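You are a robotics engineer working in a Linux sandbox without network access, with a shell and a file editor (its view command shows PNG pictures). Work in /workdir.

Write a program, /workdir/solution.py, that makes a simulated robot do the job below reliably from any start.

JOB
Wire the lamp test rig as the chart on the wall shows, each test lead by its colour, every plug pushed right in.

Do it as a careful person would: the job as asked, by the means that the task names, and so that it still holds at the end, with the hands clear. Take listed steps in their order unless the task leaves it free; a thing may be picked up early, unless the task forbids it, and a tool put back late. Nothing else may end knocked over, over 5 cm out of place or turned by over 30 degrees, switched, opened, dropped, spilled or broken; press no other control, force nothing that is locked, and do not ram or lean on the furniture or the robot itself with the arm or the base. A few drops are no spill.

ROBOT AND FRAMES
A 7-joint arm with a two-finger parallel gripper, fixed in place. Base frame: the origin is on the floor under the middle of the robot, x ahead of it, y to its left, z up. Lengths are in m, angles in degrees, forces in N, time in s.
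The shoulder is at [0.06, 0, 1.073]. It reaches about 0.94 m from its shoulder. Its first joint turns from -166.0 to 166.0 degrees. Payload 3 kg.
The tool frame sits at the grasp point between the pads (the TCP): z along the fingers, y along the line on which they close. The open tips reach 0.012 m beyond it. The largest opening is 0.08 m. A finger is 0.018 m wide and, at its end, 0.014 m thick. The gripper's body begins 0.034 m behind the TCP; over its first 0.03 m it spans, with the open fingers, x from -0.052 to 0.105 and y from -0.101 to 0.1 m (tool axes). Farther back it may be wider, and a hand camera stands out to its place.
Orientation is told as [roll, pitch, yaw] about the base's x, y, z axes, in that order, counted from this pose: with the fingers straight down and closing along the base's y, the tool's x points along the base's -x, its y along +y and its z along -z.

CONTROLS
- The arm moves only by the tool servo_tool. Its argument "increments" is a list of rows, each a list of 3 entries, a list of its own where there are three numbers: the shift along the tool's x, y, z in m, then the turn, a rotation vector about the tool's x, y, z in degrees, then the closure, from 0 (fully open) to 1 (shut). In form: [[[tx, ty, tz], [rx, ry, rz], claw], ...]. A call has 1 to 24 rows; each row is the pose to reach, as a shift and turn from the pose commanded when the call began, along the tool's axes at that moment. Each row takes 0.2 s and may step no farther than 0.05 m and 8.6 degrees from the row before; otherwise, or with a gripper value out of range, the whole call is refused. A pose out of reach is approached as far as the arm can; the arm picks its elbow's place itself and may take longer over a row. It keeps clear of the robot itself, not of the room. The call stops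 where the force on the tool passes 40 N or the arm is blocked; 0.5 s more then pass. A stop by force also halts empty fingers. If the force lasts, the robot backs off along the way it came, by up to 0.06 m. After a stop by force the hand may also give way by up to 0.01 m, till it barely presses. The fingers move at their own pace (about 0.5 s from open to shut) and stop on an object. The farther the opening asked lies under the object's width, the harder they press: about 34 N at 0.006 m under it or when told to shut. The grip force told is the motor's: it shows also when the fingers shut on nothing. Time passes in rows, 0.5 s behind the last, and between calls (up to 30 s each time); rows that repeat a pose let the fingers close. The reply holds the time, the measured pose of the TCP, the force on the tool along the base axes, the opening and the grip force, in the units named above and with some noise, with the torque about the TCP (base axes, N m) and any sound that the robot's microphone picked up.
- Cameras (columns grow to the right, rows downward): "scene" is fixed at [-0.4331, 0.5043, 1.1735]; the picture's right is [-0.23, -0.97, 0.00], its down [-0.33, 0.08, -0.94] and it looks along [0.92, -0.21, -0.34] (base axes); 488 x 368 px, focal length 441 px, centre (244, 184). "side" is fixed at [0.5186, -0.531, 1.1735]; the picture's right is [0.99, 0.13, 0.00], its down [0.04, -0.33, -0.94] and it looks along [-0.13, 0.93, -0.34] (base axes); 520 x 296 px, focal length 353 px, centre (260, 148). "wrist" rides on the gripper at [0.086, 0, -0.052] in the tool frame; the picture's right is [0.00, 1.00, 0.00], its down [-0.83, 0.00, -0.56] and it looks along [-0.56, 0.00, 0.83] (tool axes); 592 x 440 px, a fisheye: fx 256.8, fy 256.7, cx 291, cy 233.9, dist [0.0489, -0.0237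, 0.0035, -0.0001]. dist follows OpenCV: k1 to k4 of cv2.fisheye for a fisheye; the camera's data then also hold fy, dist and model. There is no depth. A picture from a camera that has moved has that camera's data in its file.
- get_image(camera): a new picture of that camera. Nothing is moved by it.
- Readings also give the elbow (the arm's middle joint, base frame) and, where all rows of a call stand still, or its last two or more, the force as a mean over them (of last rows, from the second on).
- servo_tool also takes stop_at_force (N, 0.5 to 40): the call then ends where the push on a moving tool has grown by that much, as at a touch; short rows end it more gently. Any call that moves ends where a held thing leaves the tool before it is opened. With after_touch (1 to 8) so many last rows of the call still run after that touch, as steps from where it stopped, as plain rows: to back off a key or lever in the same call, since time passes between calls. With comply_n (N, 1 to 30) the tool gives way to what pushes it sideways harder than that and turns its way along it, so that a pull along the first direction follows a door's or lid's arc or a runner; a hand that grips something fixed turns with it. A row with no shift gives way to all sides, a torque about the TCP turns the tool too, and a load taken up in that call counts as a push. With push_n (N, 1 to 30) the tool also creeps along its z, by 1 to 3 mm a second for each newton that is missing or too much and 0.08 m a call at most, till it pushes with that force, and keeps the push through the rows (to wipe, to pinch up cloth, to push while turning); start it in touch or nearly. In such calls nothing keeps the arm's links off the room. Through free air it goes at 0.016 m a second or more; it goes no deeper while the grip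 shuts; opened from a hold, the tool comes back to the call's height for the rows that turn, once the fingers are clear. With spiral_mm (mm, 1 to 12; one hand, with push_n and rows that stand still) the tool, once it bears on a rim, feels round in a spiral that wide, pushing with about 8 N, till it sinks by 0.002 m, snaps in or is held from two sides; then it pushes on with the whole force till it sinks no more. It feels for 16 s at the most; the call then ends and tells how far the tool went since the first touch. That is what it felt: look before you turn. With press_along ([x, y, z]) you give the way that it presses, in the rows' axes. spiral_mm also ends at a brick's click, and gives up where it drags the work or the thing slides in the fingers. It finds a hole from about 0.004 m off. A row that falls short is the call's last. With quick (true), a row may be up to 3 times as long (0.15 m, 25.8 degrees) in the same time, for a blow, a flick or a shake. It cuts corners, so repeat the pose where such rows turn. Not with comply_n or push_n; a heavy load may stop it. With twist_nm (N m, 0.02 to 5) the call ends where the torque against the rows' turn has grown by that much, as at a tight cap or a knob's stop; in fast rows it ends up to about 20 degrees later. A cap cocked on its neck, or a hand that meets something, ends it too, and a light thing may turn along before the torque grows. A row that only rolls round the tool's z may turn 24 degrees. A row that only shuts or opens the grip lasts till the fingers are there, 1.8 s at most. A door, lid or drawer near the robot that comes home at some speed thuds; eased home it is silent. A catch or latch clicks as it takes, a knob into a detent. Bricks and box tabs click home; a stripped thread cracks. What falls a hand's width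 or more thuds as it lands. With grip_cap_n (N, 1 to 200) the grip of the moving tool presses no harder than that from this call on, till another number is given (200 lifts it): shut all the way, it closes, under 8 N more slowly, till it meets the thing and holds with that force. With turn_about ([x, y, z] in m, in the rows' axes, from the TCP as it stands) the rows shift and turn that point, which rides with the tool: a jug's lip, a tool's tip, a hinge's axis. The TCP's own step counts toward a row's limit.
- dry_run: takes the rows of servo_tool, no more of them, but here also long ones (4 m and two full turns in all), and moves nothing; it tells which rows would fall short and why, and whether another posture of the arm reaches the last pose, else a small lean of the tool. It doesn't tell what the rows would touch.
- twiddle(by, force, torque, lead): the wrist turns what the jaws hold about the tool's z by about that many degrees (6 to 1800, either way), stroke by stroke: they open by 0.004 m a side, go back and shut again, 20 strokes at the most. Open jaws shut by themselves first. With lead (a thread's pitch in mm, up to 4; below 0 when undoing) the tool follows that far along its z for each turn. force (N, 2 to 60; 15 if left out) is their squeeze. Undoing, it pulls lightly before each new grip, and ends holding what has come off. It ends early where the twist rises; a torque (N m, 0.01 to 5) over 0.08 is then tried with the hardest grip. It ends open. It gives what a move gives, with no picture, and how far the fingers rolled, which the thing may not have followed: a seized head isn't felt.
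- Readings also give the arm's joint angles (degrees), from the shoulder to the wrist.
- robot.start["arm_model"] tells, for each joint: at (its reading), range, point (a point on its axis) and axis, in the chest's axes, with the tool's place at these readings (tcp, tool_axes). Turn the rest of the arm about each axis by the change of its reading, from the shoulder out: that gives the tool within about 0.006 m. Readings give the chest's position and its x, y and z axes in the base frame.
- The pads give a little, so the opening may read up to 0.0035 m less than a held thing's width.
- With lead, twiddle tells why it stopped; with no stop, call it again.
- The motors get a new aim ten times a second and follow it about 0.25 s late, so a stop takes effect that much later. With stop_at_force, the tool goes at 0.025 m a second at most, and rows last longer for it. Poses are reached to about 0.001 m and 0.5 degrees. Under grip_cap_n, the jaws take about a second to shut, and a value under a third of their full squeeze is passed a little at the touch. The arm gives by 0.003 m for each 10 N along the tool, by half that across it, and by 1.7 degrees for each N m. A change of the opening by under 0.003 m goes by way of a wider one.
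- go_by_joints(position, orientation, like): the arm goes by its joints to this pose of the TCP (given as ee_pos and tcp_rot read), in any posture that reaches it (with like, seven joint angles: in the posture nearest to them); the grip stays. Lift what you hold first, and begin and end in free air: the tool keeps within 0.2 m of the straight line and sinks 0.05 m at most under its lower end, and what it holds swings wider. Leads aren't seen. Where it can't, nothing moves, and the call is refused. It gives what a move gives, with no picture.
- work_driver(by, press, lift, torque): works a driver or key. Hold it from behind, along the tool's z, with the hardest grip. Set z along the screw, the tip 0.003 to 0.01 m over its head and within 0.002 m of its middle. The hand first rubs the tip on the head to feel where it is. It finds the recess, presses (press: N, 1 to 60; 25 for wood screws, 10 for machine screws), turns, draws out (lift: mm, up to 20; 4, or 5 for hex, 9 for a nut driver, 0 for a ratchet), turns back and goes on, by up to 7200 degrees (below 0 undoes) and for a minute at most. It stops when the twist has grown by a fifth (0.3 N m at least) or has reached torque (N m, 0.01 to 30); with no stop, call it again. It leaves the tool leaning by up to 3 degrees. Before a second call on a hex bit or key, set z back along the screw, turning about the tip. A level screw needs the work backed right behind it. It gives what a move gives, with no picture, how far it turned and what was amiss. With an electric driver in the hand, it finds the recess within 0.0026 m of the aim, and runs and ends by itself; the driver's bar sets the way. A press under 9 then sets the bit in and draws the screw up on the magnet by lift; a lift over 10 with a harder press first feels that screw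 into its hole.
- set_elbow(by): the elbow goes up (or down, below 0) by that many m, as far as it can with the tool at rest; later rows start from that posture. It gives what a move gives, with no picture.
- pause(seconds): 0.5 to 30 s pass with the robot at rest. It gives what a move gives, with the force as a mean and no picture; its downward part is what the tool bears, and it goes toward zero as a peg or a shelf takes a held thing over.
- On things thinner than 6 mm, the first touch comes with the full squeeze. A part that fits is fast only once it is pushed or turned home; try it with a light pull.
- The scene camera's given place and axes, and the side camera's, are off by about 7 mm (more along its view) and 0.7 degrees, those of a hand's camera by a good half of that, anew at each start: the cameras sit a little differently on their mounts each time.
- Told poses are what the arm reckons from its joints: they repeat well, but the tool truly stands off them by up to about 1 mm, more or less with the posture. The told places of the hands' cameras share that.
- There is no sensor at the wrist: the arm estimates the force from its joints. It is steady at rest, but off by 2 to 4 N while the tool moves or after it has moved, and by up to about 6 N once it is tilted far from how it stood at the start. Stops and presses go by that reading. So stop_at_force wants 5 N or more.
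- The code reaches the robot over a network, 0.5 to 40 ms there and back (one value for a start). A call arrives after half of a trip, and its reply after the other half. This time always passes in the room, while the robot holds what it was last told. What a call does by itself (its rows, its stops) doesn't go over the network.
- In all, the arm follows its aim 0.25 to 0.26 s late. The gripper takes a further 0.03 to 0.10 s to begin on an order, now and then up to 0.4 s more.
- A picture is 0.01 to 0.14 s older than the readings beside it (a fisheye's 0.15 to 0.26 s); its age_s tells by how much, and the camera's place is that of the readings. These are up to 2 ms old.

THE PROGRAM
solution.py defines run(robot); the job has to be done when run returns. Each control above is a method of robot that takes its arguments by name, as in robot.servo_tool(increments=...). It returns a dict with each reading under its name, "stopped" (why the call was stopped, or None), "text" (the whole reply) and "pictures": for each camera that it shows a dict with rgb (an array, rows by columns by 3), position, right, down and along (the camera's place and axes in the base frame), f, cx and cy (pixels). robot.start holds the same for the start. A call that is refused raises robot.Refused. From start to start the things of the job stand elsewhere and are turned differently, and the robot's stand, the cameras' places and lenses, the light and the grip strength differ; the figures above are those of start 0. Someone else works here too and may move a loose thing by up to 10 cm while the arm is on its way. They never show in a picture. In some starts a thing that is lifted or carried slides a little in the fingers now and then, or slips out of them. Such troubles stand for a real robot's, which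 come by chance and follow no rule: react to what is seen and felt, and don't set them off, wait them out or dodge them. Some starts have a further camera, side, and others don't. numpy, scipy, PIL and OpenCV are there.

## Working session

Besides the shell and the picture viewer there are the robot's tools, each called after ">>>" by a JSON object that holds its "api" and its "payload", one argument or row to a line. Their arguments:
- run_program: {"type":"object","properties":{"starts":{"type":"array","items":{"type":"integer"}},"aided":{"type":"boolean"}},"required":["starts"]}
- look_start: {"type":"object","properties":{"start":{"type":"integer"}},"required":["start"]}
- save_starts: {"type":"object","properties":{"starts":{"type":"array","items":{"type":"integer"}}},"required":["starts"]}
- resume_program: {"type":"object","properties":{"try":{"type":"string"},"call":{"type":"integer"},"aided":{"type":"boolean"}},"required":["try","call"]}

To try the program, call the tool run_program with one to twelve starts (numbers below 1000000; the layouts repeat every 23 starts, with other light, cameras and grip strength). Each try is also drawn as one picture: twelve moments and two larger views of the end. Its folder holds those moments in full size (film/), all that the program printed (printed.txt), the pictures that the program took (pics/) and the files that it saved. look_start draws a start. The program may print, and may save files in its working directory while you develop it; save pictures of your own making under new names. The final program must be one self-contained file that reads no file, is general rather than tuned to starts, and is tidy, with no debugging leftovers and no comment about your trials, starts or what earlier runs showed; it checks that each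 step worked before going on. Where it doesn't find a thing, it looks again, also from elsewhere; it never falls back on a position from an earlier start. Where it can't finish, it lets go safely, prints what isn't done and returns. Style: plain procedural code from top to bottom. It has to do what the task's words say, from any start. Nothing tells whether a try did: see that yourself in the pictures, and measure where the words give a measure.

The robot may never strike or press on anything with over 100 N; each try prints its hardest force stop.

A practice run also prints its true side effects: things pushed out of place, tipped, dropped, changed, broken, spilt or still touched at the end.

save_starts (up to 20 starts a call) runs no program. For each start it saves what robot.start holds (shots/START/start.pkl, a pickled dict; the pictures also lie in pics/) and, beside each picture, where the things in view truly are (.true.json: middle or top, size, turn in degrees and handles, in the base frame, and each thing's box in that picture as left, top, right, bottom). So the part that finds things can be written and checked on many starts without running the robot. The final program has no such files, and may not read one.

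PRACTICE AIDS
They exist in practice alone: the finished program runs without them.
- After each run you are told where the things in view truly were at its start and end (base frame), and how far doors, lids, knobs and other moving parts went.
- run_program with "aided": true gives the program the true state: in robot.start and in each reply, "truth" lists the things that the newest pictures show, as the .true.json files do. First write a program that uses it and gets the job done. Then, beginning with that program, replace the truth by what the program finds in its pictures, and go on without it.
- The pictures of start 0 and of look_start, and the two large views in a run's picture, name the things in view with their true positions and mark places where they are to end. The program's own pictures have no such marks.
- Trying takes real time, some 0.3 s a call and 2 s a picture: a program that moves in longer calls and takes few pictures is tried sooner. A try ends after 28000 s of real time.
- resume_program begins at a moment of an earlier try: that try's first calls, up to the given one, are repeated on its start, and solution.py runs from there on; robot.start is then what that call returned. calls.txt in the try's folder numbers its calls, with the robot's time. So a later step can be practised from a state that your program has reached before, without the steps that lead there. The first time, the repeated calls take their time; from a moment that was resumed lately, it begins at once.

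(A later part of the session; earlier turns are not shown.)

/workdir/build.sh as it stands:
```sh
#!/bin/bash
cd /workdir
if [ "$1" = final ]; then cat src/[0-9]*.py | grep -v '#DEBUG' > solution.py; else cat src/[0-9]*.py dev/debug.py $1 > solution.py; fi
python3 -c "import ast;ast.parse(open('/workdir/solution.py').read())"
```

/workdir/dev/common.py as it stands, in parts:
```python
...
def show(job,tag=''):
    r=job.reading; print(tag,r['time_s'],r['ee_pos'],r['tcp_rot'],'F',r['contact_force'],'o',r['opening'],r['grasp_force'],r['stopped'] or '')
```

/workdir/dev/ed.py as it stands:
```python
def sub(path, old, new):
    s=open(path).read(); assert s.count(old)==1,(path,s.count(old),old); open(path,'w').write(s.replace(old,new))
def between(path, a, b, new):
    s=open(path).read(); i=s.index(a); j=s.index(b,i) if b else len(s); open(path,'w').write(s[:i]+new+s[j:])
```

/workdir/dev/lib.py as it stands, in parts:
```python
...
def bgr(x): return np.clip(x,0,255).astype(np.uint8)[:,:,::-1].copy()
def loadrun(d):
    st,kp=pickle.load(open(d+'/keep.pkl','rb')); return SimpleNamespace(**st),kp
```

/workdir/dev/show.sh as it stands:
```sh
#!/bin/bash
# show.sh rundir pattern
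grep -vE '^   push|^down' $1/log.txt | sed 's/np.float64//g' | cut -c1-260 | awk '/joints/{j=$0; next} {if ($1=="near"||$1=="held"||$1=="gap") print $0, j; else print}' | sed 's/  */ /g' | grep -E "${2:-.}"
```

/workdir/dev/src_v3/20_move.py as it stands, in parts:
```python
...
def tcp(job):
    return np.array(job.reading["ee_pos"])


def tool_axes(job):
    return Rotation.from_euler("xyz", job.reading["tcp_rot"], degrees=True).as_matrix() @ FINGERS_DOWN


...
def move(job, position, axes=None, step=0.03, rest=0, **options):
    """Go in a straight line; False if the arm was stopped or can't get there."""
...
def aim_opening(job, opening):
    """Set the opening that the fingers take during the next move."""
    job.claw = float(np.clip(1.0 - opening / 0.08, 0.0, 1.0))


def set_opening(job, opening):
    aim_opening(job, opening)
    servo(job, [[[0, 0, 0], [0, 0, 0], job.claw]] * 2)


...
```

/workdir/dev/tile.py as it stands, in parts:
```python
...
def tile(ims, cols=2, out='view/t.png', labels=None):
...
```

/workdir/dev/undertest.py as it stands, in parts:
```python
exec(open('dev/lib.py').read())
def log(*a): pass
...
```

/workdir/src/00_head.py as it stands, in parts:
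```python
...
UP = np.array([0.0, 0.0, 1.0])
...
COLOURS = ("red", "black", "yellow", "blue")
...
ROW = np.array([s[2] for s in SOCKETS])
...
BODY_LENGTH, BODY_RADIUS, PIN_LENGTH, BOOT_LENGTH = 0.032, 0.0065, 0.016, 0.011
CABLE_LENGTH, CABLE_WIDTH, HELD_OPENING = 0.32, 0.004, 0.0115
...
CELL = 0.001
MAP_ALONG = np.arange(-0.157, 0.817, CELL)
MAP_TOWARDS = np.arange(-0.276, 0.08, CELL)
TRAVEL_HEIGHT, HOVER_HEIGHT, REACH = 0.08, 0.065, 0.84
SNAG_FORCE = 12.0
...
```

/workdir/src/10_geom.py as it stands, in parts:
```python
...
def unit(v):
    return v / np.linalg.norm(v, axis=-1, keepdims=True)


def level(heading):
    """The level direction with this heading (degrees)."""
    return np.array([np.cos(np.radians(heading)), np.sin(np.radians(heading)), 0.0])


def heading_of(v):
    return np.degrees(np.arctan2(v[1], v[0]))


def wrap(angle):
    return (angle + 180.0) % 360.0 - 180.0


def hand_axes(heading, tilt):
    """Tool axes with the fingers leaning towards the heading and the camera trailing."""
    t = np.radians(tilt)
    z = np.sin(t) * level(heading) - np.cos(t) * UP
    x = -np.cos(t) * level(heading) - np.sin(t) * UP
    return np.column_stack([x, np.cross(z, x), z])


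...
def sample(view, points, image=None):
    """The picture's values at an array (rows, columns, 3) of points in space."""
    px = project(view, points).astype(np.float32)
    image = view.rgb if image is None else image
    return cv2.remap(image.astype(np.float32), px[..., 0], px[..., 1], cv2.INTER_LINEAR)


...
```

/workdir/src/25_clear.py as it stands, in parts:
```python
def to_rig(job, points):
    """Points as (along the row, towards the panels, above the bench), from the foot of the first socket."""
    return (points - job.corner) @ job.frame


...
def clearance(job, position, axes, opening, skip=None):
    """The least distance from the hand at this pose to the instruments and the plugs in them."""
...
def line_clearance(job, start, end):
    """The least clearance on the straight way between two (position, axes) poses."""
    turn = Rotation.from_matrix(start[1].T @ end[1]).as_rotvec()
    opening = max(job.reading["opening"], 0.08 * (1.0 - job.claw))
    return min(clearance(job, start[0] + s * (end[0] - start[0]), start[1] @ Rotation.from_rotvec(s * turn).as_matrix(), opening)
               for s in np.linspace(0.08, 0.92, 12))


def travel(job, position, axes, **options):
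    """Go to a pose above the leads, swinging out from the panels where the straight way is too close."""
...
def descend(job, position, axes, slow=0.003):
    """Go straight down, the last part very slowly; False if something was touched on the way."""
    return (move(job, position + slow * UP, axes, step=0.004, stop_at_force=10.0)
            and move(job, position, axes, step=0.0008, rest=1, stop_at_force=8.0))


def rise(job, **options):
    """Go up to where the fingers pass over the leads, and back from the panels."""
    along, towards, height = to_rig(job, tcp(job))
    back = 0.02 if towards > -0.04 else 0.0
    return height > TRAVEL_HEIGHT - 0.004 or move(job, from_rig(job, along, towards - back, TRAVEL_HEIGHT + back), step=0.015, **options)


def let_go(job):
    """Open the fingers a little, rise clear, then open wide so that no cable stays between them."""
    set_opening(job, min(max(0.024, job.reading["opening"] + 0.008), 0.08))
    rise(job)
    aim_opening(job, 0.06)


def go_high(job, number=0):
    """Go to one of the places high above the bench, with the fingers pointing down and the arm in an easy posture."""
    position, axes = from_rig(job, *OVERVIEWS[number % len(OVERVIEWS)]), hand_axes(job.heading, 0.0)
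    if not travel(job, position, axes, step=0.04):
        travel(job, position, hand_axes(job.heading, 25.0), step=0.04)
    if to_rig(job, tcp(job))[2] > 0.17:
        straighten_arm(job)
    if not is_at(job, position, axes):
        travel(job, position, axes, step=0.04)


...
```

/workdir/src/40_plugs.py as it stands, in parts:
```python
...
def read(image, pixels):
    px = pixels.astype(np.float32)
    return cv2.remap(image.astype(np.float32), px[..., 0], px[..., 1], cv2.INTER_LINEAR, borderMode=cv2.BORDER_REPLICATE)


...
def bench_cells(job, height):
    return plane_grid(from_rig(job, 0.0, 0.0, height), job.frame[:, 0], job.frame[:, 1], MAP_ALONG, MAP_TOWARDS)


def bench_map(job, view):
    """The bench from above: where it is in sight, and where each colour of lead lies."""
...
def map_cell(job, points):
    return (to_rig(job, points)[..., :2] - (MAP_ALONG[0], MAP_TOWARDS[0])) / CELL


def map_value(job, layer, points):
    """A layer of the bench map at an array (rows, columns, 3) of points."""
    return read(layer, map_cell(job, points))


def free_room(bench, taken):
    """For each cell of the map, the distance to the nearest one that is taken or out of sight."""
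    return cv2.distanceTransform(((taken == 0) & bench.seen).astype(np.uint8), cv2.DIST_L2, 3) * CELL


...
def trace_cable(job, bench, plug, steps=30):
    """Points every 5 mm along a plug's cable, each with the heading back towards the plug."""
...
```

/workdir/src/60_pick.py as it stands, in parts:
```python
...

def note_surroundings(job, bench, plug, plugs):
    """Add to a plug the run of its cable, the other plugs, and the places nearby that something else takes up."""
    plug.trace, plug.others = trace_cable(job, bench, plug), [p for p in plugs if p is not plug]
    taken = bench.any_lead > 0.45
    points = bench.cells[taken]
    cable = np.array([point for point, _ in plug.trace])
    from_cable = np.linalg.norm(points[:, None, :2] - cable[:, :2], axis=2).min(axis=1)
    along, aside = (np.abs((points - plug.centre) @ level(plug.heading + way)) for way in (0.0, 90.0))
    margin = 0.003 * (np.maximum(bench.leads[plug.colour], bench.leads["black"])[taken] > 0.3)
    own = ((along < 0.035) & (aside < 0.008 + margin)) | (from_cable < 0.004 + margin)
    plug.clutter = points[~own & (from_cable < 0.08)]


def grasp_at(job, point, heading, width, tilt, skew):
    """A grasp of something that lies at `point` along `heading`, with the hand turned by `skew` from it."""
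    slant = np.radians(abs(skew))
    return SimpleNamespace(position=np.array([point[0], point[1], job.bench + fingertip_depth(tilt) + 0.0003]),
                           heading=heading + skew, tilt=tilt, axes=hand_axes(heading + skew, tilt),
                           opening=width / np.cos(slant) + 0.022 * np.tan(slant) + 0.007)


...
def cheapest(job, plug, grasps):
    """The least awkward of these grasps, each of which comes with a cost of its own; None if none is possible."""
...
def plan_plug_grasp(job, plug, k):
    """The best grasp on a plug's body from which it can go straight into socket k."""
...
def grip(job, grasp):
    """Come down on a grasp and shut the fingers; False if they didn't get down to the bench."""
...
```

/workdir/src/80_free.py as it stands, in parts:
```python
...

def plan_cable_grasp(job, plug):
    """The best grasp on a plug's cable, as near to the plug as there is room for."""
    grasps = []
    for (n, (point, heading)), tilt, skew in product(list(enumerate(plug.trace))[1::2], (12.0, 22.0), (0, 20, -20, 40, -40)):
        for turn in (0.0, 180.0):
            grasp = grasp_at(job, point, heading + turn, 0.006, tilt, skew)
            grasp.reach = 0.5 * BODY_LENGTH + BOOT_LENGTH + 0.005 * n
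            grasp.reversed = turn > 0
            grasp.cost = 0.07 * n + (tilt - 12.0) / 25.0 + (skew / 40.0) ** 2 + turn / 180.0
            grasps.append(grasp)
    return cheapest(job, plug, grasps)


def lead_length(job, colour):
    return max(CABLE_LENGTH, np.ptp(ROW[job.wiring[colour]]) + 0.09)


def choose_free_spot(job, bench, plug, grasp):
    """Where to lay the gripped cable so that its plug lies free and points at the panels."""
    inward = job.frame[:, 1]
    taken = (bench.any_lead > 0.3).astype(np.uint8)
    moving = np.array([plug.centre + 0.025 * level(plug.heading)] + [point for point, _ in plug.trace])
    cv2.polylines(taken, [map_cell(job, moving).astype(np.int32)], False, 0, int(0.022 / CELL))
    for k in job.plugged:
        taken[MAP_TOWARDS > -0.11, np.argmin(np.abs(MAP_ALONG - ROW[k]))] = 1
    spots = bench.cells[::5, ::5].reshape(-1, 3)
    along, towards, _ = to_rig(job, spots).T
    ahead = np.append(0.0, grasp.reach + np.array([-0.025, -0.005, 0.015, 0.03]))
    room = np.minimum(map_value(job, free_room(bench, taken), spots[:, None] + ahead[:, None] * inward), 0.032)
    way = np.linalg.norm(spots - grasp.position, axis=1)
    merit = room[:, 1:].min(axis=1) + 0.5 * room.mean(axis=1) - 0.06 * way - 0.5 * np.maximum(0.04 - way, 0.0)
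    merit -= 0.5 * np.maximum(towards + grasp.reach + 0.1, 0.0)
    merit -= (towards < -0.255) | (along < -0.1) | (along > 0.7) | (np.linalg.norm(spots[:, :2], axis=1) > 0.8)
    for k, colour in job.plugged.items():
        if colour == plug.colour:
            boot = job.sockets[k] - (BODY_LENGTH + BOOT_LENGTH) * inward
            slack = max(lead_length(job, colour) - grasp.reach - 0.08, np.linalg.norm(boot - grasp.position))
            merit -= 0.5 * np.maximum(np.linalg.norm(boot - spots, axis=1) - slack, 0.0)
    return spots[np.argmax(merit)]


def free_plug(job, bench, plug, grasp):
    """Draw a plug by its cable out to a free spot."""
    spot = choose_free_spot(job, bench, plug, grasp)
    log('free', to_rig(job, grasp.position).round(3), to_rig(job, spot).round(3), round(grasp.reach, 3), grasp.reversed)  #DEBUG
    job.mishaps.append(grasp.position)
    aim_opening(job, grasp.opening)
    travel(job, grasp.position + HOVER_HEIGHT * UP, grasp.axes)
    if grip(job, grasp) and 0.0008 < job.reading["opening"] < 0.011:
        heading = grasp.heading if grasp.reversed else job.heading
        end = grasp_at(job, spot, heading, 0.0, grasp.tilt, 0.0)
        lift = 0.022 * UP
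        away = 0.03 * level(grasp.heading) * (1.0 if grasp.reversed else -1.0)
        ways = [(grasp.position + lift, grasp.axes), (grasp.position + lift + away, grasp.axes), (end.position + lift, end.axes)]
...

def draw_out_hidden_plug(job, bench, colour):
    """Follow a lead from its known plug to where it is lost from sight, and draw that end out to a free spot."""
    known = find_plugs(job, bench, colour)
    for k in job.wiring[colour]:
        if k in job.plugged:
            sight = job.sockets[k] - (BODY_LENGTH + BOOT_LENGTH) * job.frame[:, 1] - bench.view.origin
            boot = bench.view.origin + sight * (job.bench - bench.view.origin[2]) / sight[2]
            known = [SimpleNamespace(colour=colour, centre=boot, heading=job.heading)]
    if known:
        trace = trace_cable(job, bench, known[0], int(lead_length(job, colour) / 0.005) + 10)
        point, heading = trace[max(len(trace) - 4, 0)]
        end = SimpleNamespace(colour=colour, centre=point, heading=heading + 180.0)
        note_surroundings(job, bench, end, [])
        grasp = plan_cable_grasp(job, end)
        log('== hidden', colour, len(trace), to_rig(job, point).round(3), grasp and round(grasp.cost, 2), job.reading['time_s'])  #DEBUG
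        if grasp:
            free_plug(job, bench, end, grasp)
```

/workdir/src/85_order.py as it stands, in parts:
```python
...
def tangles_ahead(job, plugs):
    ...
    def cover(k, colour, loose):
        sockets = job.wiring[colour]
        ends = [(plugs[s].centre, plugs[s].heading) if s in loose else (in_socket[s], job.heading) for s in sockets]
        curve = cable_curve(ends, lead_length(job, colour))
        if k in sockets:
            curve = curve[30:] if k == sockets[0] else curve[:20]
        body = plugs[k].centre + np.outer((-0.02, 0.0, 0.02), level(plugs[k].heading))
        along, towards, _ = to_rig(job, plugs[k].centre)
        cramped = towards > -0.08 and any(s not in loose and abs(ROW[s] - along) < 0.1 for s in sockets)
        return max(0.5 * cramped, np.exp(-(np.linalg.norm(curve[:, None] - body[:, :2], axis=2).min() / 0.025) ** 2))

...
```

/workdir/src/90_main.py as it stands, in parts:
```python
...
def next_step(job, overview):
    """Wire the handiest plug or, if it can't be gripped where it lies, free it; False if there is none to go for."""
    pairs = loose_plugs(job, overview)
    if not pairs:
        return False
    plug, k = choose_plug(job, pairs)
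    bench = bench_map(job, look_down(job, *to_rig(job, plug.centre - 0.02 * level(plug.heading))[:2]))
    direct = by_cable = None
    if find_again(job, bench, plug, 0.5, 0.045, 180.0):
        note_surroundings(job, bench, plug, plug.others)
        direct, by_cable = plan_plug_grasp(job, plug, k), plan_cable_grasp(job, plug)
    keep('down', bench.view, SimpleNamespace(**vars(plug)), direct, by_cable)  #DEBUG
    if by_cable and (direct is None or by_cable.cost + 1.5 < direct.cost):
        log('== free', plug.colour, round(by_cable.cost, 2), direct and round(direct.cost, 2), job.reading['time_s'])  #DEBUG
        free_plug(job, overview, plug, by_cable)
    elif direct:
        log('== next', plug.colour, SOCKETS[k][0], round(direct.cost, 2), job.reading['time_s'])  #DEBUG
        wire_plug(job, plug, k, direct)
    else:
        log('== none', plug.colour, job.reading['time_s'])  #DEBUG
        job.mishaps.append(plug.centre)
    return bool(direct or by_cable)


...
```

View /workdir/view/t.png

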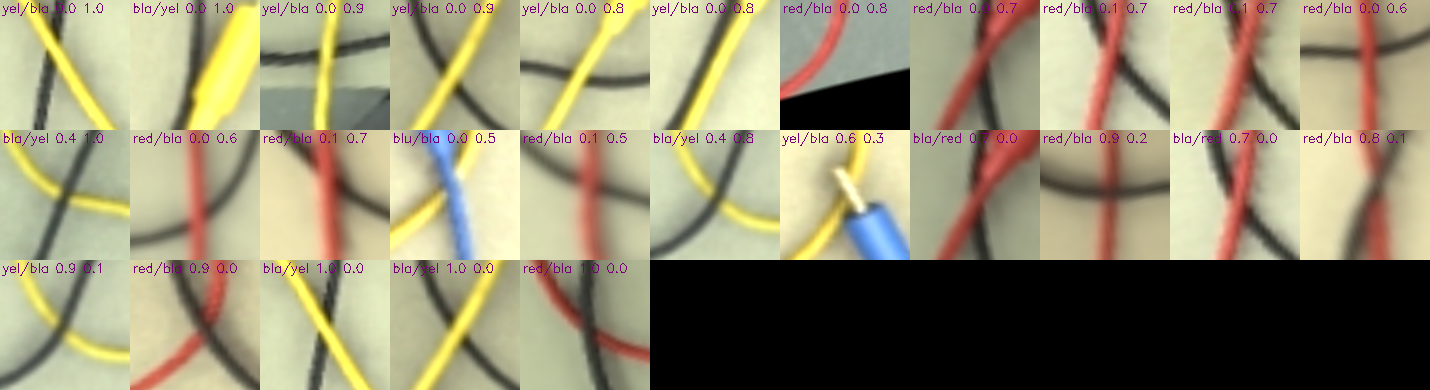

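```bash
cd /workdir && python3 - <<'E'
exec(open('dev/ed.py').read())
between('src/60_pick.py','def note_surroundings','def grasp_at','''def note_surroundings(job, bench, plug, plugs):
    """Add to a plug the run of its cable, the leads lying over that, the other plugs and what else is close by."""
    plug.trace, plug.others = trace_cable(job, bench, plug), [p for p in plugs if p is not plug]
    cable = np.array([point for point, _ in plug.trace])
    foreign = {c: bench.leads[c] - bench.leads[plug.colour] for c in COLOURS if c != plug.colour}
    finely = np.linspace(cable, np.vstack([cable[1:], cable[-1:]]), 5)
    plug.beneath = [c for c in foreign if map_value(job, foreign[c], finely).max() > 0.4]
    taken = bench.any_lead > 0.45
    points = bench.cells[taken]
    from_cable = np.linalg.norm(points[:, None, :2] - cable[:, :2], axis=2).min(axis=1)
    along, aside = (np.abs((points - plug.centre) @ level(plug.heading + way)) for way in (0.0, 90.0))
    margin = 0.003 * (np.maximum(bench.leads[plug.colour], bench.leads["black"])[taken] > 0.3)
    own = ((along < 0.035) & (aside < 0.008 + margin)) | (from_cable < 0.004 + margin)
    own &= (np.max(list(foreign.values()), axis=0)[taken] < 0.85) | ((along < 0.035) & (aside < 0.003))
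    plug.clutter = points[~own & (from_cable < 0.08)]


''')
sub('src/85_order.py','''        return max(0.5 * cramped, np.exp(''','''        dragging = len(loose) * (colour in plugs[k].beneath)
        return 0.4 * dragging + max(0.5 * cramped, np.exp(''')
between('src/80_free.py','def plan_cable_grasp','def draw_out_hidden','''def lead_length(job, colour):
    return max(CABLE_LENGTH, np.ptp(ROW[job.wiring[colour]]) + 0.09)


def room_round(job, bench, plug):
    """The free room on the bench once this plug and the near part of its cable are gone."""
    taken = (bench.any_lead > 0.3).astype(np.uint8)
    moving = np.array([plug.centre + 0.025 * level(plug.heading)] + [point for point, _ in plug.trace])
    cv2.polylines(taken, [map_cell(job, moving).astype(np.int32)], False, 0, int(0.018 / CELL))
    taken[np.max([bench.leads[c] for c in COLOURS if c != plug.colour], axis=0) > 0.7] = 1
    for k in job.plugged:
        taken[MAP_TOWARDS > -0.11, np.argmin(np.abs(MAP_ALONG - ROW[k]))] = 1
    return free_room(bench, taken)


def choose_free_spot(job, bench, room, plug, grasp, reach):
    """Where to draw a cable, gripped `reach` from its plug, so that the plug trails to a free place; and the cost."""
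    spots = bench.cells[::6, ::6].reshape(-1, 3)
    spots = spots[np.linalg.norm(spots - grasp.position, axis=1) < 0.18]
    trail = (plug.centre - spots) * (1, 1, 0)
    pull, trail = np.linalg.norm(trail, axis=1) - reach, unit(trail + 1e-9)
    lying = spots[:, None] + (reach + np.array([-0.025, -0.005, 0.015, 0.03]))[:, None] * trail[:, None]
    way = np.linspace(grasp.position, spots, 12, axis=1)[:, 2:]
    along, towards, _ = to_rig(job, spots).T
    cost = 100.0 * np.maximum(0.03 - map_value(job, room, lying).min(axis=1), 0.0)
    cost += 150.0 * np.maximum(0.016 - map_value(job, room, way).min(axis=1), 0.0)
    cost += 100.0 * np.maximum(0.025 - pull, 0.0) + 3.0 * np.linalg.norm(spots - grasp.position, axis=1)
    cost += 60.0 * np.maximum(to_rig(job, lying[:, 2])[:, 1] + 0.085, 0.0) + 1.0 - trail @ job.frame[:, 1]
    cost += 10.0 * ((towards < -0.255) | (along < -0.1) | (along > 0.7) | (np.linalg.norm(spots[:, :2], axis=1) > REACH))
    for k, colour in job.plugged.items():
        if colour == plug.colour:
            boot = job.sockets[k] - (BODY_LENGTH + BOOT_LENGTH) * job.frame[:, 1]
            slack = max(lead_length(job, colour) - reach - 0.06, np.linalg.norm(boot - grasp.position))
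            cost += 100.0 * np.maximum(np.linalg.norm(boot - spots, axis=1) - slack, 0.0)
    best = np.argmin(cost)
    return grasp_at(job, spots[best], heading_of(trail[best]), 0.0, grasp.tilt, 0.0), cost[best]


def plan_cable_grasp(job, bench, plug):
    """The best grasp on a plug's cable, together with where to draw it."""
    room, options = room_round(job, bench, plug), []
    for n, (point, heading) in list(enumerate(plug.trace))[1::2]:
        grasps = []
        for tilt, skew, turn in product((12.0, 22.0), (0.0, 20.0, -20.0, 40.0, -40.0), (0.0, 180.0)):
            grasp = grasp_at(job, point, heading + turn, 0.006, tilt, skew)
            grasp.turn, grasp.cost = turn, 0.04 * n + (tilt - 12.0) / 25.0 + (skew / 40.0) ** 2 + turn / 180.0
            grasps.append(grasp)
        grasp = cheapest(job, plug, grasps)
        if grasp:
            reach = 0.5 * BODY_LENGTH + BOOT_LENGTH + 0.005 * n
            grasp.end, grasp.end_cost = choose_free_spot(job, bench, room, plug, grasp, reach)
            grasp.reach = reach  #DEBUG
            options.append(grasp)
    return min(options, key=lambda g: g.cost + g.end_cost, default=None)


def free_plug(job, grasp):
    """Draw a plug by its cable out to a free spot; if something holds it back, lay the cable down where it was."""
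    log('free', to_rig(job, grasp.position).round(3), to_rig(job, grasp.end.position).round(3), round(grasp.reach, 3), grasp.turn, round(grasp.end_cost, 2))  #DEBUG
    job.mishaps.append(grasp.position)
    aim_opening(job, grasp.opening)
    if travel(job, grasp.position + HOVER_HEIGHT * UP, grasp.axes) and grip(job, grasp) and job.reading["opening"] > 0.0008:
        lifted = grasp.position + 0.016 * UP, grasp.axes
        heading = grasp.heading + np.clip(wrap(grasp.end.heading + grasp.turn - grasp.heading), -70.0, 70.0)
        end = grasp.end.position + 0.016 * UP, hand_axes(heading, grasp.tilt)
        if min(line_clearance(job, lifted, end), clearance(job, *end, CABLE_WIDTH)) < 0.002:
            end = end[0], grasp.axes
        if not all(move(job, *pose, step=0.005, stop_at_force=9.0) for pose in (lifted, end)):
            move(job, *lifted, step=0.005, stop_at_force=SNAG_FORCE)
        descend(job, np.append(tcp(job)[:2], grasp.position[2] + 0.004), tool_axes(job))
    let_go(job)


''')
sub('src/80_free.py','plan_cable_grasp(job, end)','plan_cable_grasp(job, bench, end)')
sub('src/80_free.py','free_plug(job, bench, end, grasp)','free_plug(job, grasp)')
sub('src/90_main.py','''        direct, by_cable = plan_plug_grasp(job, plug, k), plan_cable_grasp(job, plug)
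''','''        direct = plan_plug_grasp(job, plug, k)
        by_cable = plan_cable_grasp(job, overview, plug) if direct is None or direct.cost > 1.5 else None
''')
sub('src/90_main.py','free_plug(job, overview, plug, by_cable)','free_plug(job, by_cable)')
between('src/25_clear.py','def let_go','def go_high','''def let_go(job):
    """Open the fingers a little, rise clear, then open wide so that no cable stays between them."""
    set_opening(job, min(max(0.024, job.reading["opening"] + 0.008), 0.08))
    if not rise(job, stop_at_force=SNAG_FORCE):
        set_opening(job, 0.06 if clearance(job, tcp(job), tool_axes(job), 0.06) > 0.0 else 0.035)
        rise(job)
    aim_opening(job, 0.06)


''')
E
cat > dev/spottest.py <<'E'
exec(open('dev/lib.py').read())
import time
def log(*a): pass
ims=[]
for d in sys.argv[1:]:
    job,kp=loadrun(d); over=None; n=-1
    for r in kp:
        if r[0]=='over': over=r
        if r[0]=='down':
            n+=1
            _,view,plug,direct0,cable0=r
            if not (direct0 or cable0): continue
            job.plugged=over[2]; job.mishaps=[]; bench=bench_map(job,over[1])
            k=[k for p,k in over[3] if p.colour==plug.colour and np.linalg.norm(p.centre-plug.centre)<0.05][0]
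            note_surroundings(job,bench_map(job,view),plug,plug.others)
            direct=plan_plug_grasp(job,plug,k)
            if direct and direct0 and abs(direct.cost-direct0.cost)>0.3 and direct0.cost<1.5: print(d,n,plug.colour,'cost',round(direct0.cost,1),'->',round(direct.cost,1))
            if direct and direct.cost<1.5: continue
            t=time.time(); cable=plan_cable_grasp(job,bench,plug); t=time.time()-t
            if not cable: print(d,n,'no cable grasp'); continue
            im=bgr(sample(over[1],bench_cells(job,0.005)))
            C=lambda p:tuple(int(v) for v in map_cell(job,p))
            spot=cable.end.position; h=level(cable.end.heading)
            cv2.arrowedLine(im,C(cable.position),C(spot),(0,255,0),2)
            cv2.line(im,C(spot+(cable.reach-0.016)*h),C(spot+(cable.reach+0.03)*h),(255,0,255),7)
            x=int(np.clip(C(plug.centre)[0]-180,0,im.shape[1]-360))
            im=cv2.resize(im[::-1][60:,x:x+360],None,fx=0.65,fy=0.65,interpolation=cv2.INTER_AREA)
            cv2.putText(im,'%s:%d %s %.1f+%.1f %.1fs'%(d[-2:],n,direct and round(direct.cost,1),cable.cost,cable.end_cost,t),(2,185),0,0.45,(0,0,255),1)
            ims.append(im)
tile(ims,7)
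E
python3 dev/spottest.py runs/015* runs/016*
```

```text
runs/016_start42 8 yellow cost 1.3 -> 0.0
runs/016_start42 9 red cost 1.3 -> 0.0
```

View /workdir/view/t.png

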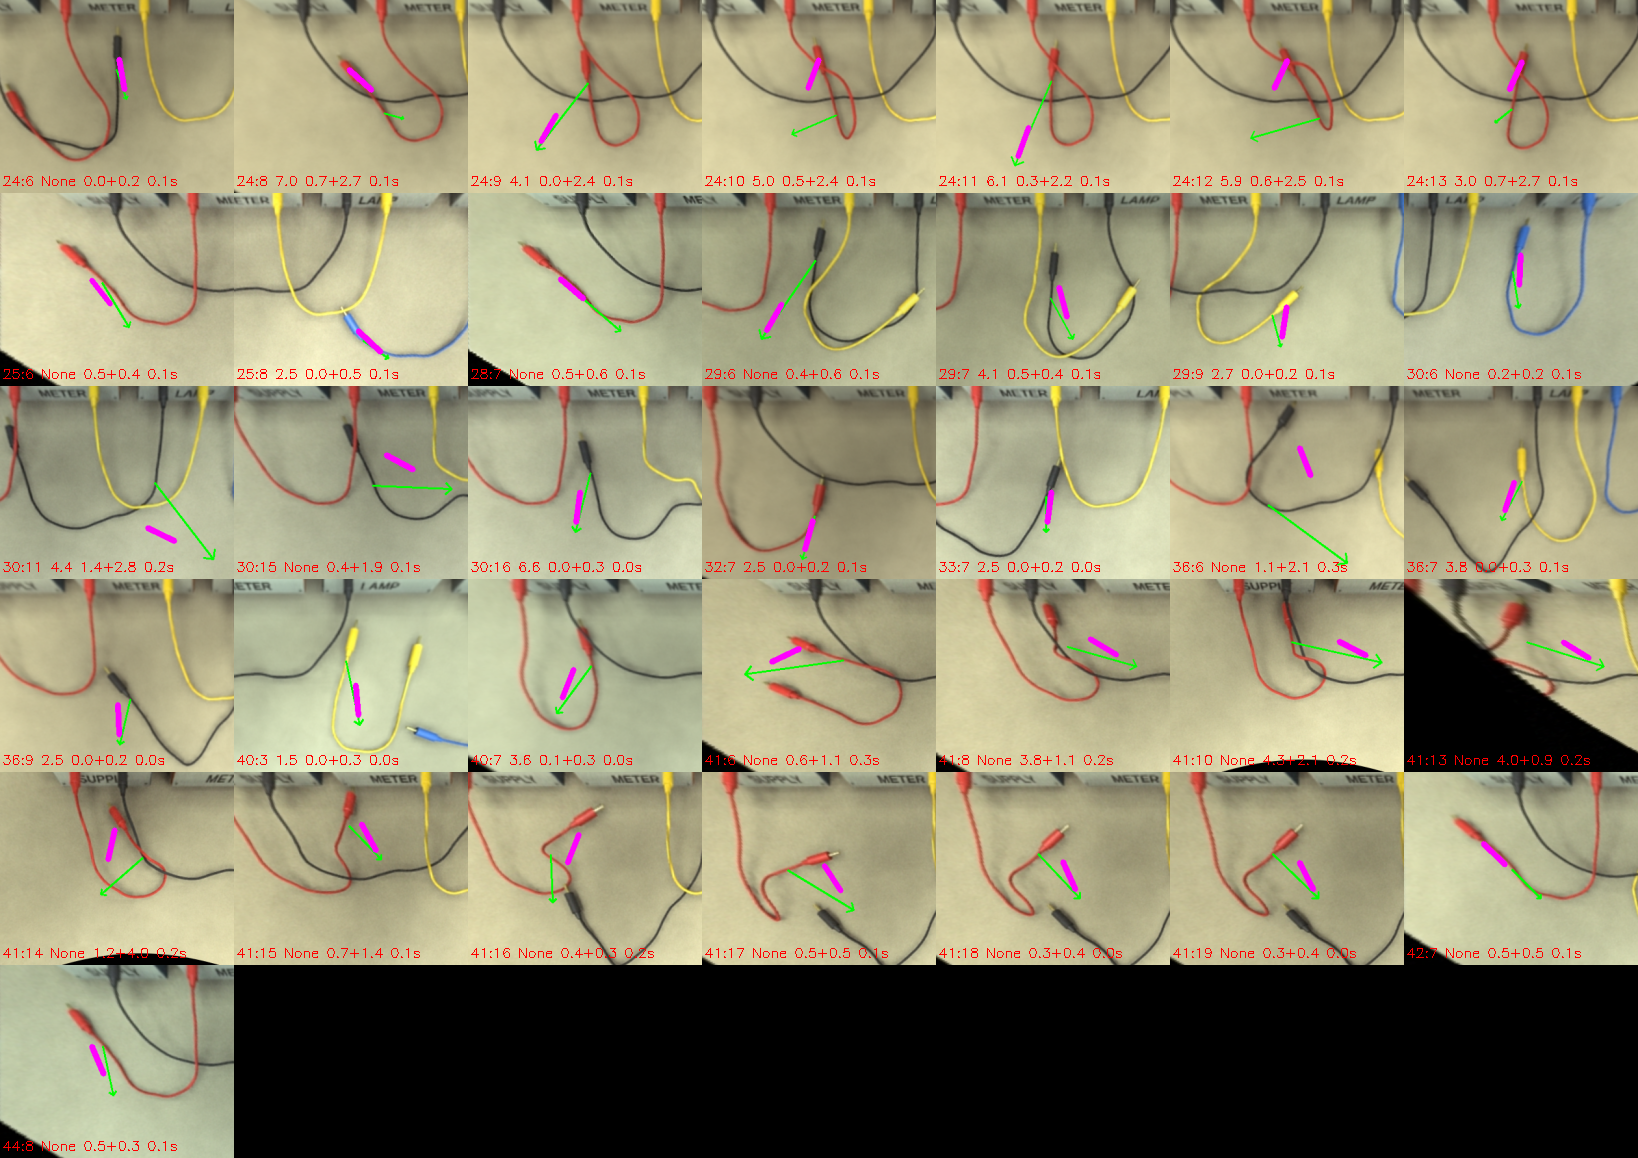

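```bash
cd /workdir && python3 - <<'E'
exec(open('dev/ed.py').read())
sub('src/80_free.py','''    cost += 60.0 * np.maximum(to_rig(job, lying[:, 2])[:, 1] + 0.085, 0.0) + 1.0 - trail @ job.frame[:, 1]
''','''    cost += 3.0 * np.maximum(to_rig(job, lying[:, 1])[:, 1] / 0.05 + 2.8, 0.0) ** 2 / 2.5
    cost += 2.0 - trail @ (job.frame[:, 1] + unit(plug.centre - grasp.position))
''')
sub('src/80_free.py','3.0 * np.maximum(to_rig(job, lying[:, 1])[:, 1] / 0.05 + 2.8, 0.0) ** 2 / 2.5','(np.maximum(to_rig(job, lying[:, 1])[:, 1] + 0.15, 0.0) / 0.045) ** 2')
E
cat > dev/sum.sh <<'E'
#!/bin/bash
for d in "$@"; do echo "-- $d"; /workdir/dev/show.sh $d '==|SHORT|STOP|^free|outcome|shut|held' | grep -v 'changed by as much.*0.01[34]\]' | cut -c1-110 | tr '\n' ';' | sed 's/;==/\n==/g' | grep -E 'lost|down|STOP|SHORT|none|hidden|held.*held|free' | sed 's/stopped in row [0-9]*: the force on the tool//g; s/ joints \[[^];]*\]\?//g; s/changed by as much as was aske\?/grew/g' | cut -c1-330; done
E
chmod +x dev/sum.sh; ./build.sh
```

```text
(no output)
```

>>> {"api": "run_program", "payload": {
  "starts": [41,24,30,39,45,46,47,49,50,64],
  "aided": true
}}

```text
start 41: the program ran to its end; ended at 555 s after 416 calls; force stops 0; side effects: none; picture: runs/017_start41/film.png
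truly, at the start (base frame, m): red test lead middle [0.343, 0.468, 0.743]; red test plug middle [0.315, 0.59, 0.746], turned -9.0 degrees; red test plug middle [0.408, 0.567, 0.746], turned -9.0 degrees; black test lead middle [0.423, 0.368, 0.743]; black test plug middle [0.485, 0.503, 0.746], turned -60.0 degrees; black test plug middle [0.571, 0.358, 0.746], turned -59.0 degrees; yellow test lead middle [0.61, 0.227, 0.742]; yellow test plug middle [0.636, 0.339, 0.746], turned -31.0 degrees; yellow test plug middle [0.722, 0.288, 0.746], turned -31.0 degrees; blue test lead middle [0.638, 0.048, 0.735]; blue test plug middle [0.618, 0.168, 0.746], turned -15.0 degrees; blue test plug middle [0.713, 0.142, 0.746], turned -15.0 degrees
truly, at the end (base frame, m): red test lead middle [0.421, 0.531, 0.764]; red test plug middle [0.436, 0.663, 0.788], turned -45.0 degrees; red test plug middle [0.551, 0.547, 0.788], turned -45.0 degrees; black test lead middle [0.511, 0.451, 0.783]; black test plug middle [0.479, 0.62, 0.788], turned -45.0 degrees; black test plug middle [0.689, 0.409, 0.788], turned -45.0 degrees; yellow test lead middle [0.595, 0.356, 0.764]; yellow test plug middle [0.625, 0.474, 0.788], turned -46.0 degrees; yellow test plug middle [0.726, 0.373, 0.788], turned -45.0 degrees; blue test lead middle [0.724, 0.222, 0.765]; blue test plug middle [0.763, 0.336, 0.788], turned -45.0 degrees; blue test plug middle [0.834, 0.265, 0.788], turned -45.0 degrees
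plugged 8 picks 8 frees 1 helds 8 gaps 18 short 0 outcomes hhhhphhp

start 24: the program ran to its end; ended at 607 s after 451 calls; force stops 0; side effects: none; picture: runs/017_start24/film.png
truly, at the start (base frame, m): red test lead middle [0.176, 0.368, 0.743]; red test plug middle [0.214, 0.483, 0.747], turned -43.0 degrees; red test plug middle [0.289, 0.419, 0.747], turned -43.0 degrees; black test lead middle [0.24, 0.421, 0.742]; black test plug middle [0.268, 0.567, 0.746], turned -46.0 degrees; black test plug middle [0.387, 0.446, 0.746], turned -46.0 degrees; yellow test lead middle [0.335, 0.283, 0.742]; yellow test plug middle [0.44, 0.345, 0.746], turned -84.0 degrees; yellow test plug middle [0.451, 0.246, 0.746], turned -84.0 degrees; blue test lead middle [0.589, 0.084, 0.742]; blue test plug middle [0.629, 0.2, 0.746], turned -43.0 degrees; blue test plug middle [0.702, 0.131, 0.746], turned -43.0 degrees
truly, at the end (base frame, m): red test lead middle [0.245, 0.495, 0.763]; red test plug middle [0.259, 0.627, 0.788], turned -45.0 degrees; red test plug middle [0.375, 0.512, 0.788], turned -45.0 degrees; black test lead middle [0.335, 0.41, 0.77]; black test plug middle [0.302, 0.585, 0.788], turned -45.0 degrees; black test plug middle [0.513, 0.374, 0.788], turned -45.0 degrees; yellow test lead middle [0.423, 0.315, 0.763]; yellow test plug middle [0.448, 0.438, 0.788], turned -45.0 degrees; yellow test plug middle [0.549, 0.337, 0.788], turned -45.0 degrees; blue test lead middle [0.544, 0.19, 0.764]; blue test plug middle [0.586, 0.3, 0.788], turned -45.0 degrees; blue test plug middle [0.657, 0.23, 0.788], turned -44.0 degrees
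plugged 8 picks 8 frees 2 helds 8 gaps 18 short 13 outcomes hhhhphhp

start 30: the program ran to its end; ended at 577 s after 430 calls; force stops 0; side effects: none; picture: runs/017_start30/film.png
truly, at the start (base frame, m): red test lead middle [0.306, 0.532, 0.742]; red test plug middle [0.353, 0.645, 0.746], turned -46.0 degrees; red test plug middle [0.422, 0.572, 0.746], turned -46.0 degrees; black test lead middle [0.42, 0.41, 0.742]; black test plug middle [0.5, 0.536, 0.746], turned -68.0 degrees; black test plug middle [0.565, 0.379, 0.746], turned -68.0 degrees; yellow test lead middle [0.55, 0.251, 0.742]; yellow test plug middle [0.618, 0.353, 0.746], turned -58.0 degrees; yellow test plug middle [0.671, 0.268, 0.746], turned -58.0 degrees; blue test lead middle [0.679, 0.196, 0.742]; blue test plug middle [0.769, 0.279, 0.746], turned -71.0 degrees; blue test plug middle [0.801, 0.185, 0.746], turned -71.0 degrees
truly, at the end (base frame, m): red test lead middle [0.422, 0.53, 0.764]; red test plug middle [0.436, 0.663, 0.788], turned -45.0 degrees; red test plug middle [0.552, 0.547, 0.788], turned -45.0 degrees; black test lead middle [0.513, 0.446, 0.767]; black test plug middle [0.479, 0.62, 0.788], turned -45.0 degrees; black test plug middle [0.689, 0.409, 0.788], turned -45.0 degrees; yellow test lead middle [0.6, 0.35, 0.763]; yellow test plug middle [0.625, 0.474, 0.788], turned -45.0 degrees; yellow test plug middle [0.726, 0.373, 0.788], turned -45.0 degrees; blue test lead middle [0.721, 0.224, 0.764]; blue test plug middle [0.763, 0.336, 0.788], turned -45.0 degrees; blue test plug middle [0.834, 0.265, 0.788], turned -44.0 degrees
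plugged 8 picks 8 frees 2 helds 8 gaps 18 short 0 outcomes hhhhphph

start 39: the program ran to its end; ended at 534 s after 391 calls; force stops 0; side effects: none; picture: runs/017_start39/film.png
truly, at the start (base frame, m): red test lead middle [0.37, 0.269, 0.741]; red test plug middle [0.412, 0.383, 0.746], turned -44.0 degrees; red test plug middle [0.483, 0.314, 0.746], turned -44.0 degrees; black test lead middle [0.401, 0.366, 0.743]; black test plug middle [0.434, 0.506, 0.746], turned -44.0 degrees; black test plug middle [0.556, 0.388, 0.746], turned -44.0 degrees; yellow test lead middle [0.565, 0.141, 0.742]; yellow test plug middle [0.626, 0.247, 0.746], turned -54.0 degrees; yellow test plug middle [0.685, 0.166, 0.746], turned -54.0 degrees; blue test lead middle [0.745, 0.027, 0.742]; blue test plug middle [0.757, 0.149, 0.746], turned -30.0 degrees; blue test plug middle [0.843, 0.099, 0.746], turned -30.0 degrees
truly, at the end (base frame, m): red test lead middle [0.456, 0.425, 0.763]; red test plug middle [0.472, 0.556, 0.788], turned -45.0 degrees; red test plug middle [0.587, 0.441, 0.788], turned -45.0 degrees; black test lead middle [0.545, 0.342, 0.765]; black test plug middle [0.514, 0.514, 0.788], turned -45.0 degrees; black test plug middle [0.725, 0.303, 0.788], turned -45.0 degrees; yellow test lead middle [0.637, 0.241, 0.764]; yellow test plug middle [0.66, 0.368, 0.788], turned -45.0 degrees; yellow test plug middle [0.762, 0.267, 0.788], turned -45.0 degrees; blue test lead middle [0.759, 0.116, 0.764]; blue test plug middle [0.798, 0.23, 0.788], turned -45.0 degrees; blue test plug middle [0.869, 0.159, 0.788], turned -45.0 degrees
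plugged 8 picks 8 frees 0 helds 8 gaps 19 short 0 outcomes hhhhphpp

start 45: the program ran to its end; ended at 557 s after 415 calls; force stops 0; side effects: none; picture: runs/017_start45/film.png
truly, at the start (base frame, m): red test lead middle [0.344, 0.535, 0.742]; red test plug middle [0.374, 0.653, 0.746], turned -38.0 degrees; red test plug middle [0.452, 0.591, 0.746], turned -38.0 degrees; black test lead middle [0.419, 0.401, 0.743]; black test plug middle [0.52, 0.515, 0.746], turned -77.0 degrees; black test plug middle [0.558, 0.331, 0.746], turned -83.0 degrees; yellow test lead middle [0.485, 0.276, 0.742]; yellow test plug middle [0.541, 0.387, 0.746], turned -54.0 degrees; yellow test plug middle [0.601, 0.307, 0.746], turned -49.0 degrees; blue test lead middle [0.661, 0.2, 0.742]; blue test plug middle [0.714, 0.309, 0.746], turned -50.0 degrees; blue test plug middle [0.778, 0.233, 0.746], turned -50.0 degrees
truly, at the end (base frame, m): red test lead middle [0.422, 0.531, 0.763]; red test plug middle [0.436, 0.662, 0.788], turned -45.0 degrees; red test plug middle [0.551, 0.547, 0.788], turned -45.0 degrees; black test lead middle [0.514, 0.443, 0.767]; black test plug middle [0.479, 0.62, 0.788], turned -44.0 degrees; black test plug middle [0.689, 0.409, 0.788], turned -45.0 degrees; yellow test lead middle [0.602, 0.347, 0.764]; yellow test plug middle [0.625, 0.474, 0.788], turned -45.0 degrees; yellow test plug middle [0.726, 0.373, 0.788], turned -45.0 degrees; blue test lead middle [0.723, 0.223, 0.764]; blue test plug middle [0.763, 0.336, 0.788], turned -46.0 degrees; blue test plug middle [0.834, 0.265, 0.788], turned -45.0 degrees
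plugged 8 picks 8 frees 1 helds 8 gaps 18 short 0 outcomes hhhphhhp

start 46: the program ran to its end; ended at 569 s after 421 calls; force stops 1, the hardest at 40 N; side effects: none; picture: runs/017_start46/film.png
truly, at the start (base frame, m): red test lead middle [0.136, 0.529, 0.742]; red test plug middle [0.234, 0.603, 0.746], turned -77.0 degrees; red test plug middle [0.256, 0.505, 0.746], turned -77.0 degrees; black test lead middle [0.308, 0.335, 0.743]; black test plug middle [0.314, 0.498, 0.746], turned -45.0 degrees; black test plug middle [0.433, 0.377, 0.746], turned -45.0 degrees; yellow test lead middle [0.356, 0.168, 0.742]; yellow test plug middle [0.354, 0.29, 0.747], turned -23.0 degrees; yellow test plug middle [0.446, 0.251, 0.746], turned -23.0 degrees; blue test lead middle [0.457, 0.042, 0.741]; blue test plug middle [0.541, 0.13, 0.746], turned -68.0 degrees; blue test plug middle [0.579, 0.038, 0.746], turned -68.0 degrees
truly, at the end (base frame, m): red test lead middle [0.28, 0.46, 0.764]; red test plug middle [0.295, 0.592, 0.788], turned -45.0 degrees; red test plug middle [0.41, 0.477, 0.788], turned -45.0 degrees; black test lead middle [0.379, 0.37, 0.763]; black test plug middle [0.337, 0.549, 0.788], turned -45.0 degrees; black test plug middle [0.548, 0.339, 0.788], turned -44.0 degrees; yellow test lead middle [0.461, 0.276, 0.764]; yellow test plug middle [0.484, 0.403, 0.788], turned -45.0 degrees; yellow test plug middle [0.585, 0.302, 0.788], turned -45.0 degrees; blue test lead middle [0.579, 0.154, 0.764]; blue test plug middle [0.621, 0.265, 0.788], turned -45.0 degrees; blue test plug middle [0.692, 0.194, 0.788], turned -44.0 degrees
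plugged 8 picks 8 frees 1 helds 8 gaps 18 short 0 outcomes phhhhhhp

start 47: the program ran to its end; ended at 674 s after 486 calls; force stops 0; side effects: none; picture: runs/017_start47/film.png
truly, at the start (base frame, m): red test lead middle [0.176, 0.368, 0.743]; red test plug middle [0.214, 0.483, 0.747], turned -43.0 degrees; red test plug middle [0.289, 0.419, 0.747], turned -43.0 degrees; black test lead middle [0.24, 0.421, 0.742]; black test plug middle [0.268, 0.567, 0.746], turned -46.0 degrees; black test plug middle [0.387, 0.446, 0.746], turned -46.0 degrees; yellow test lead middle [0.335, 0.283, 0.742]; yellow test plug middle [0.44, 0.345, 0.746], turned -84.0 degrees; yellow test plug middle [0.451, 0.246, 0.746], turned -84.0 degrees; blue test lead middle [0.589, 0.084, 0.742]; blue test plug middle [0.629, 0.2, 0.746], turned -43.0 degrees; blue test plug middle [0.702, 0.131, 0.746], turned -43.0 degrees
truly, at the end (base frame, m): red test lead middle [0.245, 0.495, 0.764]; red test plug middle [0.26, 0.627, 0.788], turned -45.0 degrees; red test plug middle [0.375, 0.512, 0.788], turned -45.0 degrees; black test lead middle [0.335, 0.41, 0.769]; black test plug middle [0.302, 0.585, 0.788], turned -45.0 degrees; black test plug middle [0.513, 0.374, 0.788], turned -45.0 degrees; yellow test lead middle [0.423, 0.314, 0.763]; yellow test plug middle [0.448, 0.438, 0.788], turned -45.0 degrees; yellow test plug middle [0.549, 0.337, 0.788], turned -45.0 degrees; blue test lead middle [0.544, 0.189, 0.764]; blue test plug middle [0.586, 0.3, 0.788], turned -45.0 degrees; blue test plug middle [0.657, 0.23, 0.788], turned -45.0 degrees
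plugged 8 picks 9 frees 2 helds 9 gaps 19 short 10 outcomes hpdhphhph

start 49: the program ran to its end; ended at 525 s after 392 calls; force stops 0; side effects: none; picture: runs/017_start49/film.png
truly, at the start (base frame, m): red test lead middle [0.225, 0.374, 0.743]; red test plug middle [0.317, 0.451, 0.747], turned -71.0 degrees; red test plug middle [0.345, 0.369, 0.747], turned -71.0 degrees; black test lead middle [0.298, 0.385, 0.742]; black test plug middle [0.371, 0.512, 0.746], turned -67.0 degrees; black test plug middle [0.447, 0.359, 0.746], turned -65.0 degrees; yellow test lead middle [0.517, 0.155, 0.742]; yellow test plug middle [0.53, 0.276, 0.746], turned -30.0 degrees; yellow test plug middle [0.616, 0.225, 0.746], turned -30.0 degrees; blue test lead middle [0.611, -0.004, 0.742]; blue test plug middle [0.63, 0.116, 0.746], turned -33.0 degrees; blue test plug middle [0.713, 0.062, 0.746], turned -33.0 degrees
truly, at the end (base frame, m): red test lead middle [0.351, 0.46, 0.763]; red test plug middle [0.366, 0.592, 0.788], turned -45.0 degrees; red test plug middle [0.481, 0.477, 0.788], turned -45.0 degrees; black test lead middle [0.441, 0.375, 0.769]; black test plug middle [0.408, 0.549, 0.788], turned -45.0 degrees; black test plug middle [0.619, 0.339, 0.788], turned -45.0 degrees; yellow test lead middle [0.531, 0.277, 0.764]; yellow test plug middle [0.554, 0.403, 0.788], turned -45.0 degrees; yellow test plug middle [0.655, 0.302, 0.788], turned -45.0 degrees; blue test lead middle [0.65, 0.154, 0.764]; blue test plug middle [0.692, 0.265, 0.788], turned -45.0 degrees; blue test plug middle [0.763, 0.194, 0.788], turned -44.0 degrees
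plugged 8 picks 8 frees 0 helds 8 gaps 18 short 0 outcomes hhhphphh

start 50: the program ran to its end; ended at 518 s after 388 calls; force stops 0; side effects: none; picture: runs/017_start50/film.png
truly, at the start (base frame, m): red test lead middle [0.186, 0.537, 0.741]; red test plug middle [0.254, 0.638, 0.746], turned -58.0 degrees; red test plug middle [0.307, 0.555, 0.746], turned -58.0 degrees; black test lead middle [0.368, 0.457, 0.742]; black test plug middle [0.377, 0.605, 0.746], turned -38.0 degrees; black test plug middle [0.511, 0.5, 0.746], turned -38.0 degrees; yellow test lead middle [0.464, 0.27, 0.742]; yellow test plug middle [0.485, 0.391, 0.746], turned -34.0 degrees; yellow test plug middle [0.568, 0.335, 0.746], turned -34.0 degrees; blue test lead middle [0.676, 0.193, 0.742]; blue test plug middle [0.702, 0.312, 0.746], turned -37.0 degrees; blue test plug middle [0.782, 0.253, 0.746], turned -37.0 degrees
truly, at the end (base frame, m): red test lead middle [0.348, 0.604, 0.764]; red test plug middle [0.365, 0.733, 0.788], turned -45.0 degrees; red test plug middle [0.481, 0.618, 0.788], turned -45.0 degrees; black test lead middle [0.444, 0.519, 0.759]; black test plug middle [0.408, 0.691, 0.788], turned -45.0 degrees; black test plug middle [0.619, 0.48, 0.788], turned -44.0 degrees; yellow test lead middle [0.531, 0.418, 0.764]; yellow test plug middle [0.554, 0.544, 0.788], turned -45.0 degrees; yellow test plug middle [0.655, 0.443, 0.788], turned -45.0 degrees; blue test lead middle [0.65, 0.295, 0.764]; blue test plug middle [0.692, 0.407, 0.788], turned -45.0 degrees; blue test plug middle [0.763, 0.336, 0.788], turned -45.0 degrees
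plugged 8 picks 8 frees 0 helds 8 gaps 18 short 0 outcomes hhphhphh

start 64: the program ran to its end; ended at 558 s after 406 calls; force stops 0; side effects: none; picture: runs/017_start64/film.png
truly, at the start (base frame, m): red test lead middle [0.343, 0.468, 0.743]; red test plug middle [0.315, 0.59, 0.746], turned -9.0 degrees; red test plug middle [0.408, 0.567, 0.746], turned -9.0 degrees; black test lead middle [0.423, 0.368, 0.743]; black test plug middle [0.485, 0.503, 0.746], turned -60.0 degrees; black test plug middle [0.571, 0.358, 0.746], turned -59.0 degrees; yellow test lead middle [0.61, 0.227, 0.742]; yellow test plug middle [0.636, 0.339, 0.746], turned -31.0 degrees; yellow test plug middle [0.722, 0.288, 0.746], turned -31.0 degrees; blue test lead middle [0.638, 0.048, 0.735]; blue test plug middle [0.618, 0.168, 0.746], turned -15.0 degrees; blue test plug middle [0.713, 0.142, 0.746], turned -15.0 degrees
truly, at the end (base frame, m): red test lead middle [0.421, 0.531, 0.763]; red test plug middle [0.436, 0.662, 0.788], turned -45.0 degrees; red test plug middle [0.552, 0.547, 0.788], turned -45.0 degrees; black test lead middle [0.514, 0.444, 0.765]; black test plug middle [0.479, 0.62, 0.788], turned -45.0 degrees; black test plug middle [0.689, 0.409, 0.788], turned -45.0 degrees; yellow test lead middle [0.597, 0.352, 0.764]; yellow test plug middle [0.625, 0.474, 0.788], turned -45.0 degrees; yellow test plug middle [0.726, 0.373, 0.788], turned -45.0 degrees; blue test lead middle [0.724, 0.222, 0.765]; blue test plug middle [0.763, 0.336, 0.788], turned -45.0 degrees; blue test plug middle [0.834, 0.265, 0.788], turned -45.0 degrees
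plugged 8 picks 8 frees 2 helds 8 gaps 17 short 0 outcomes hhhhphhh
```

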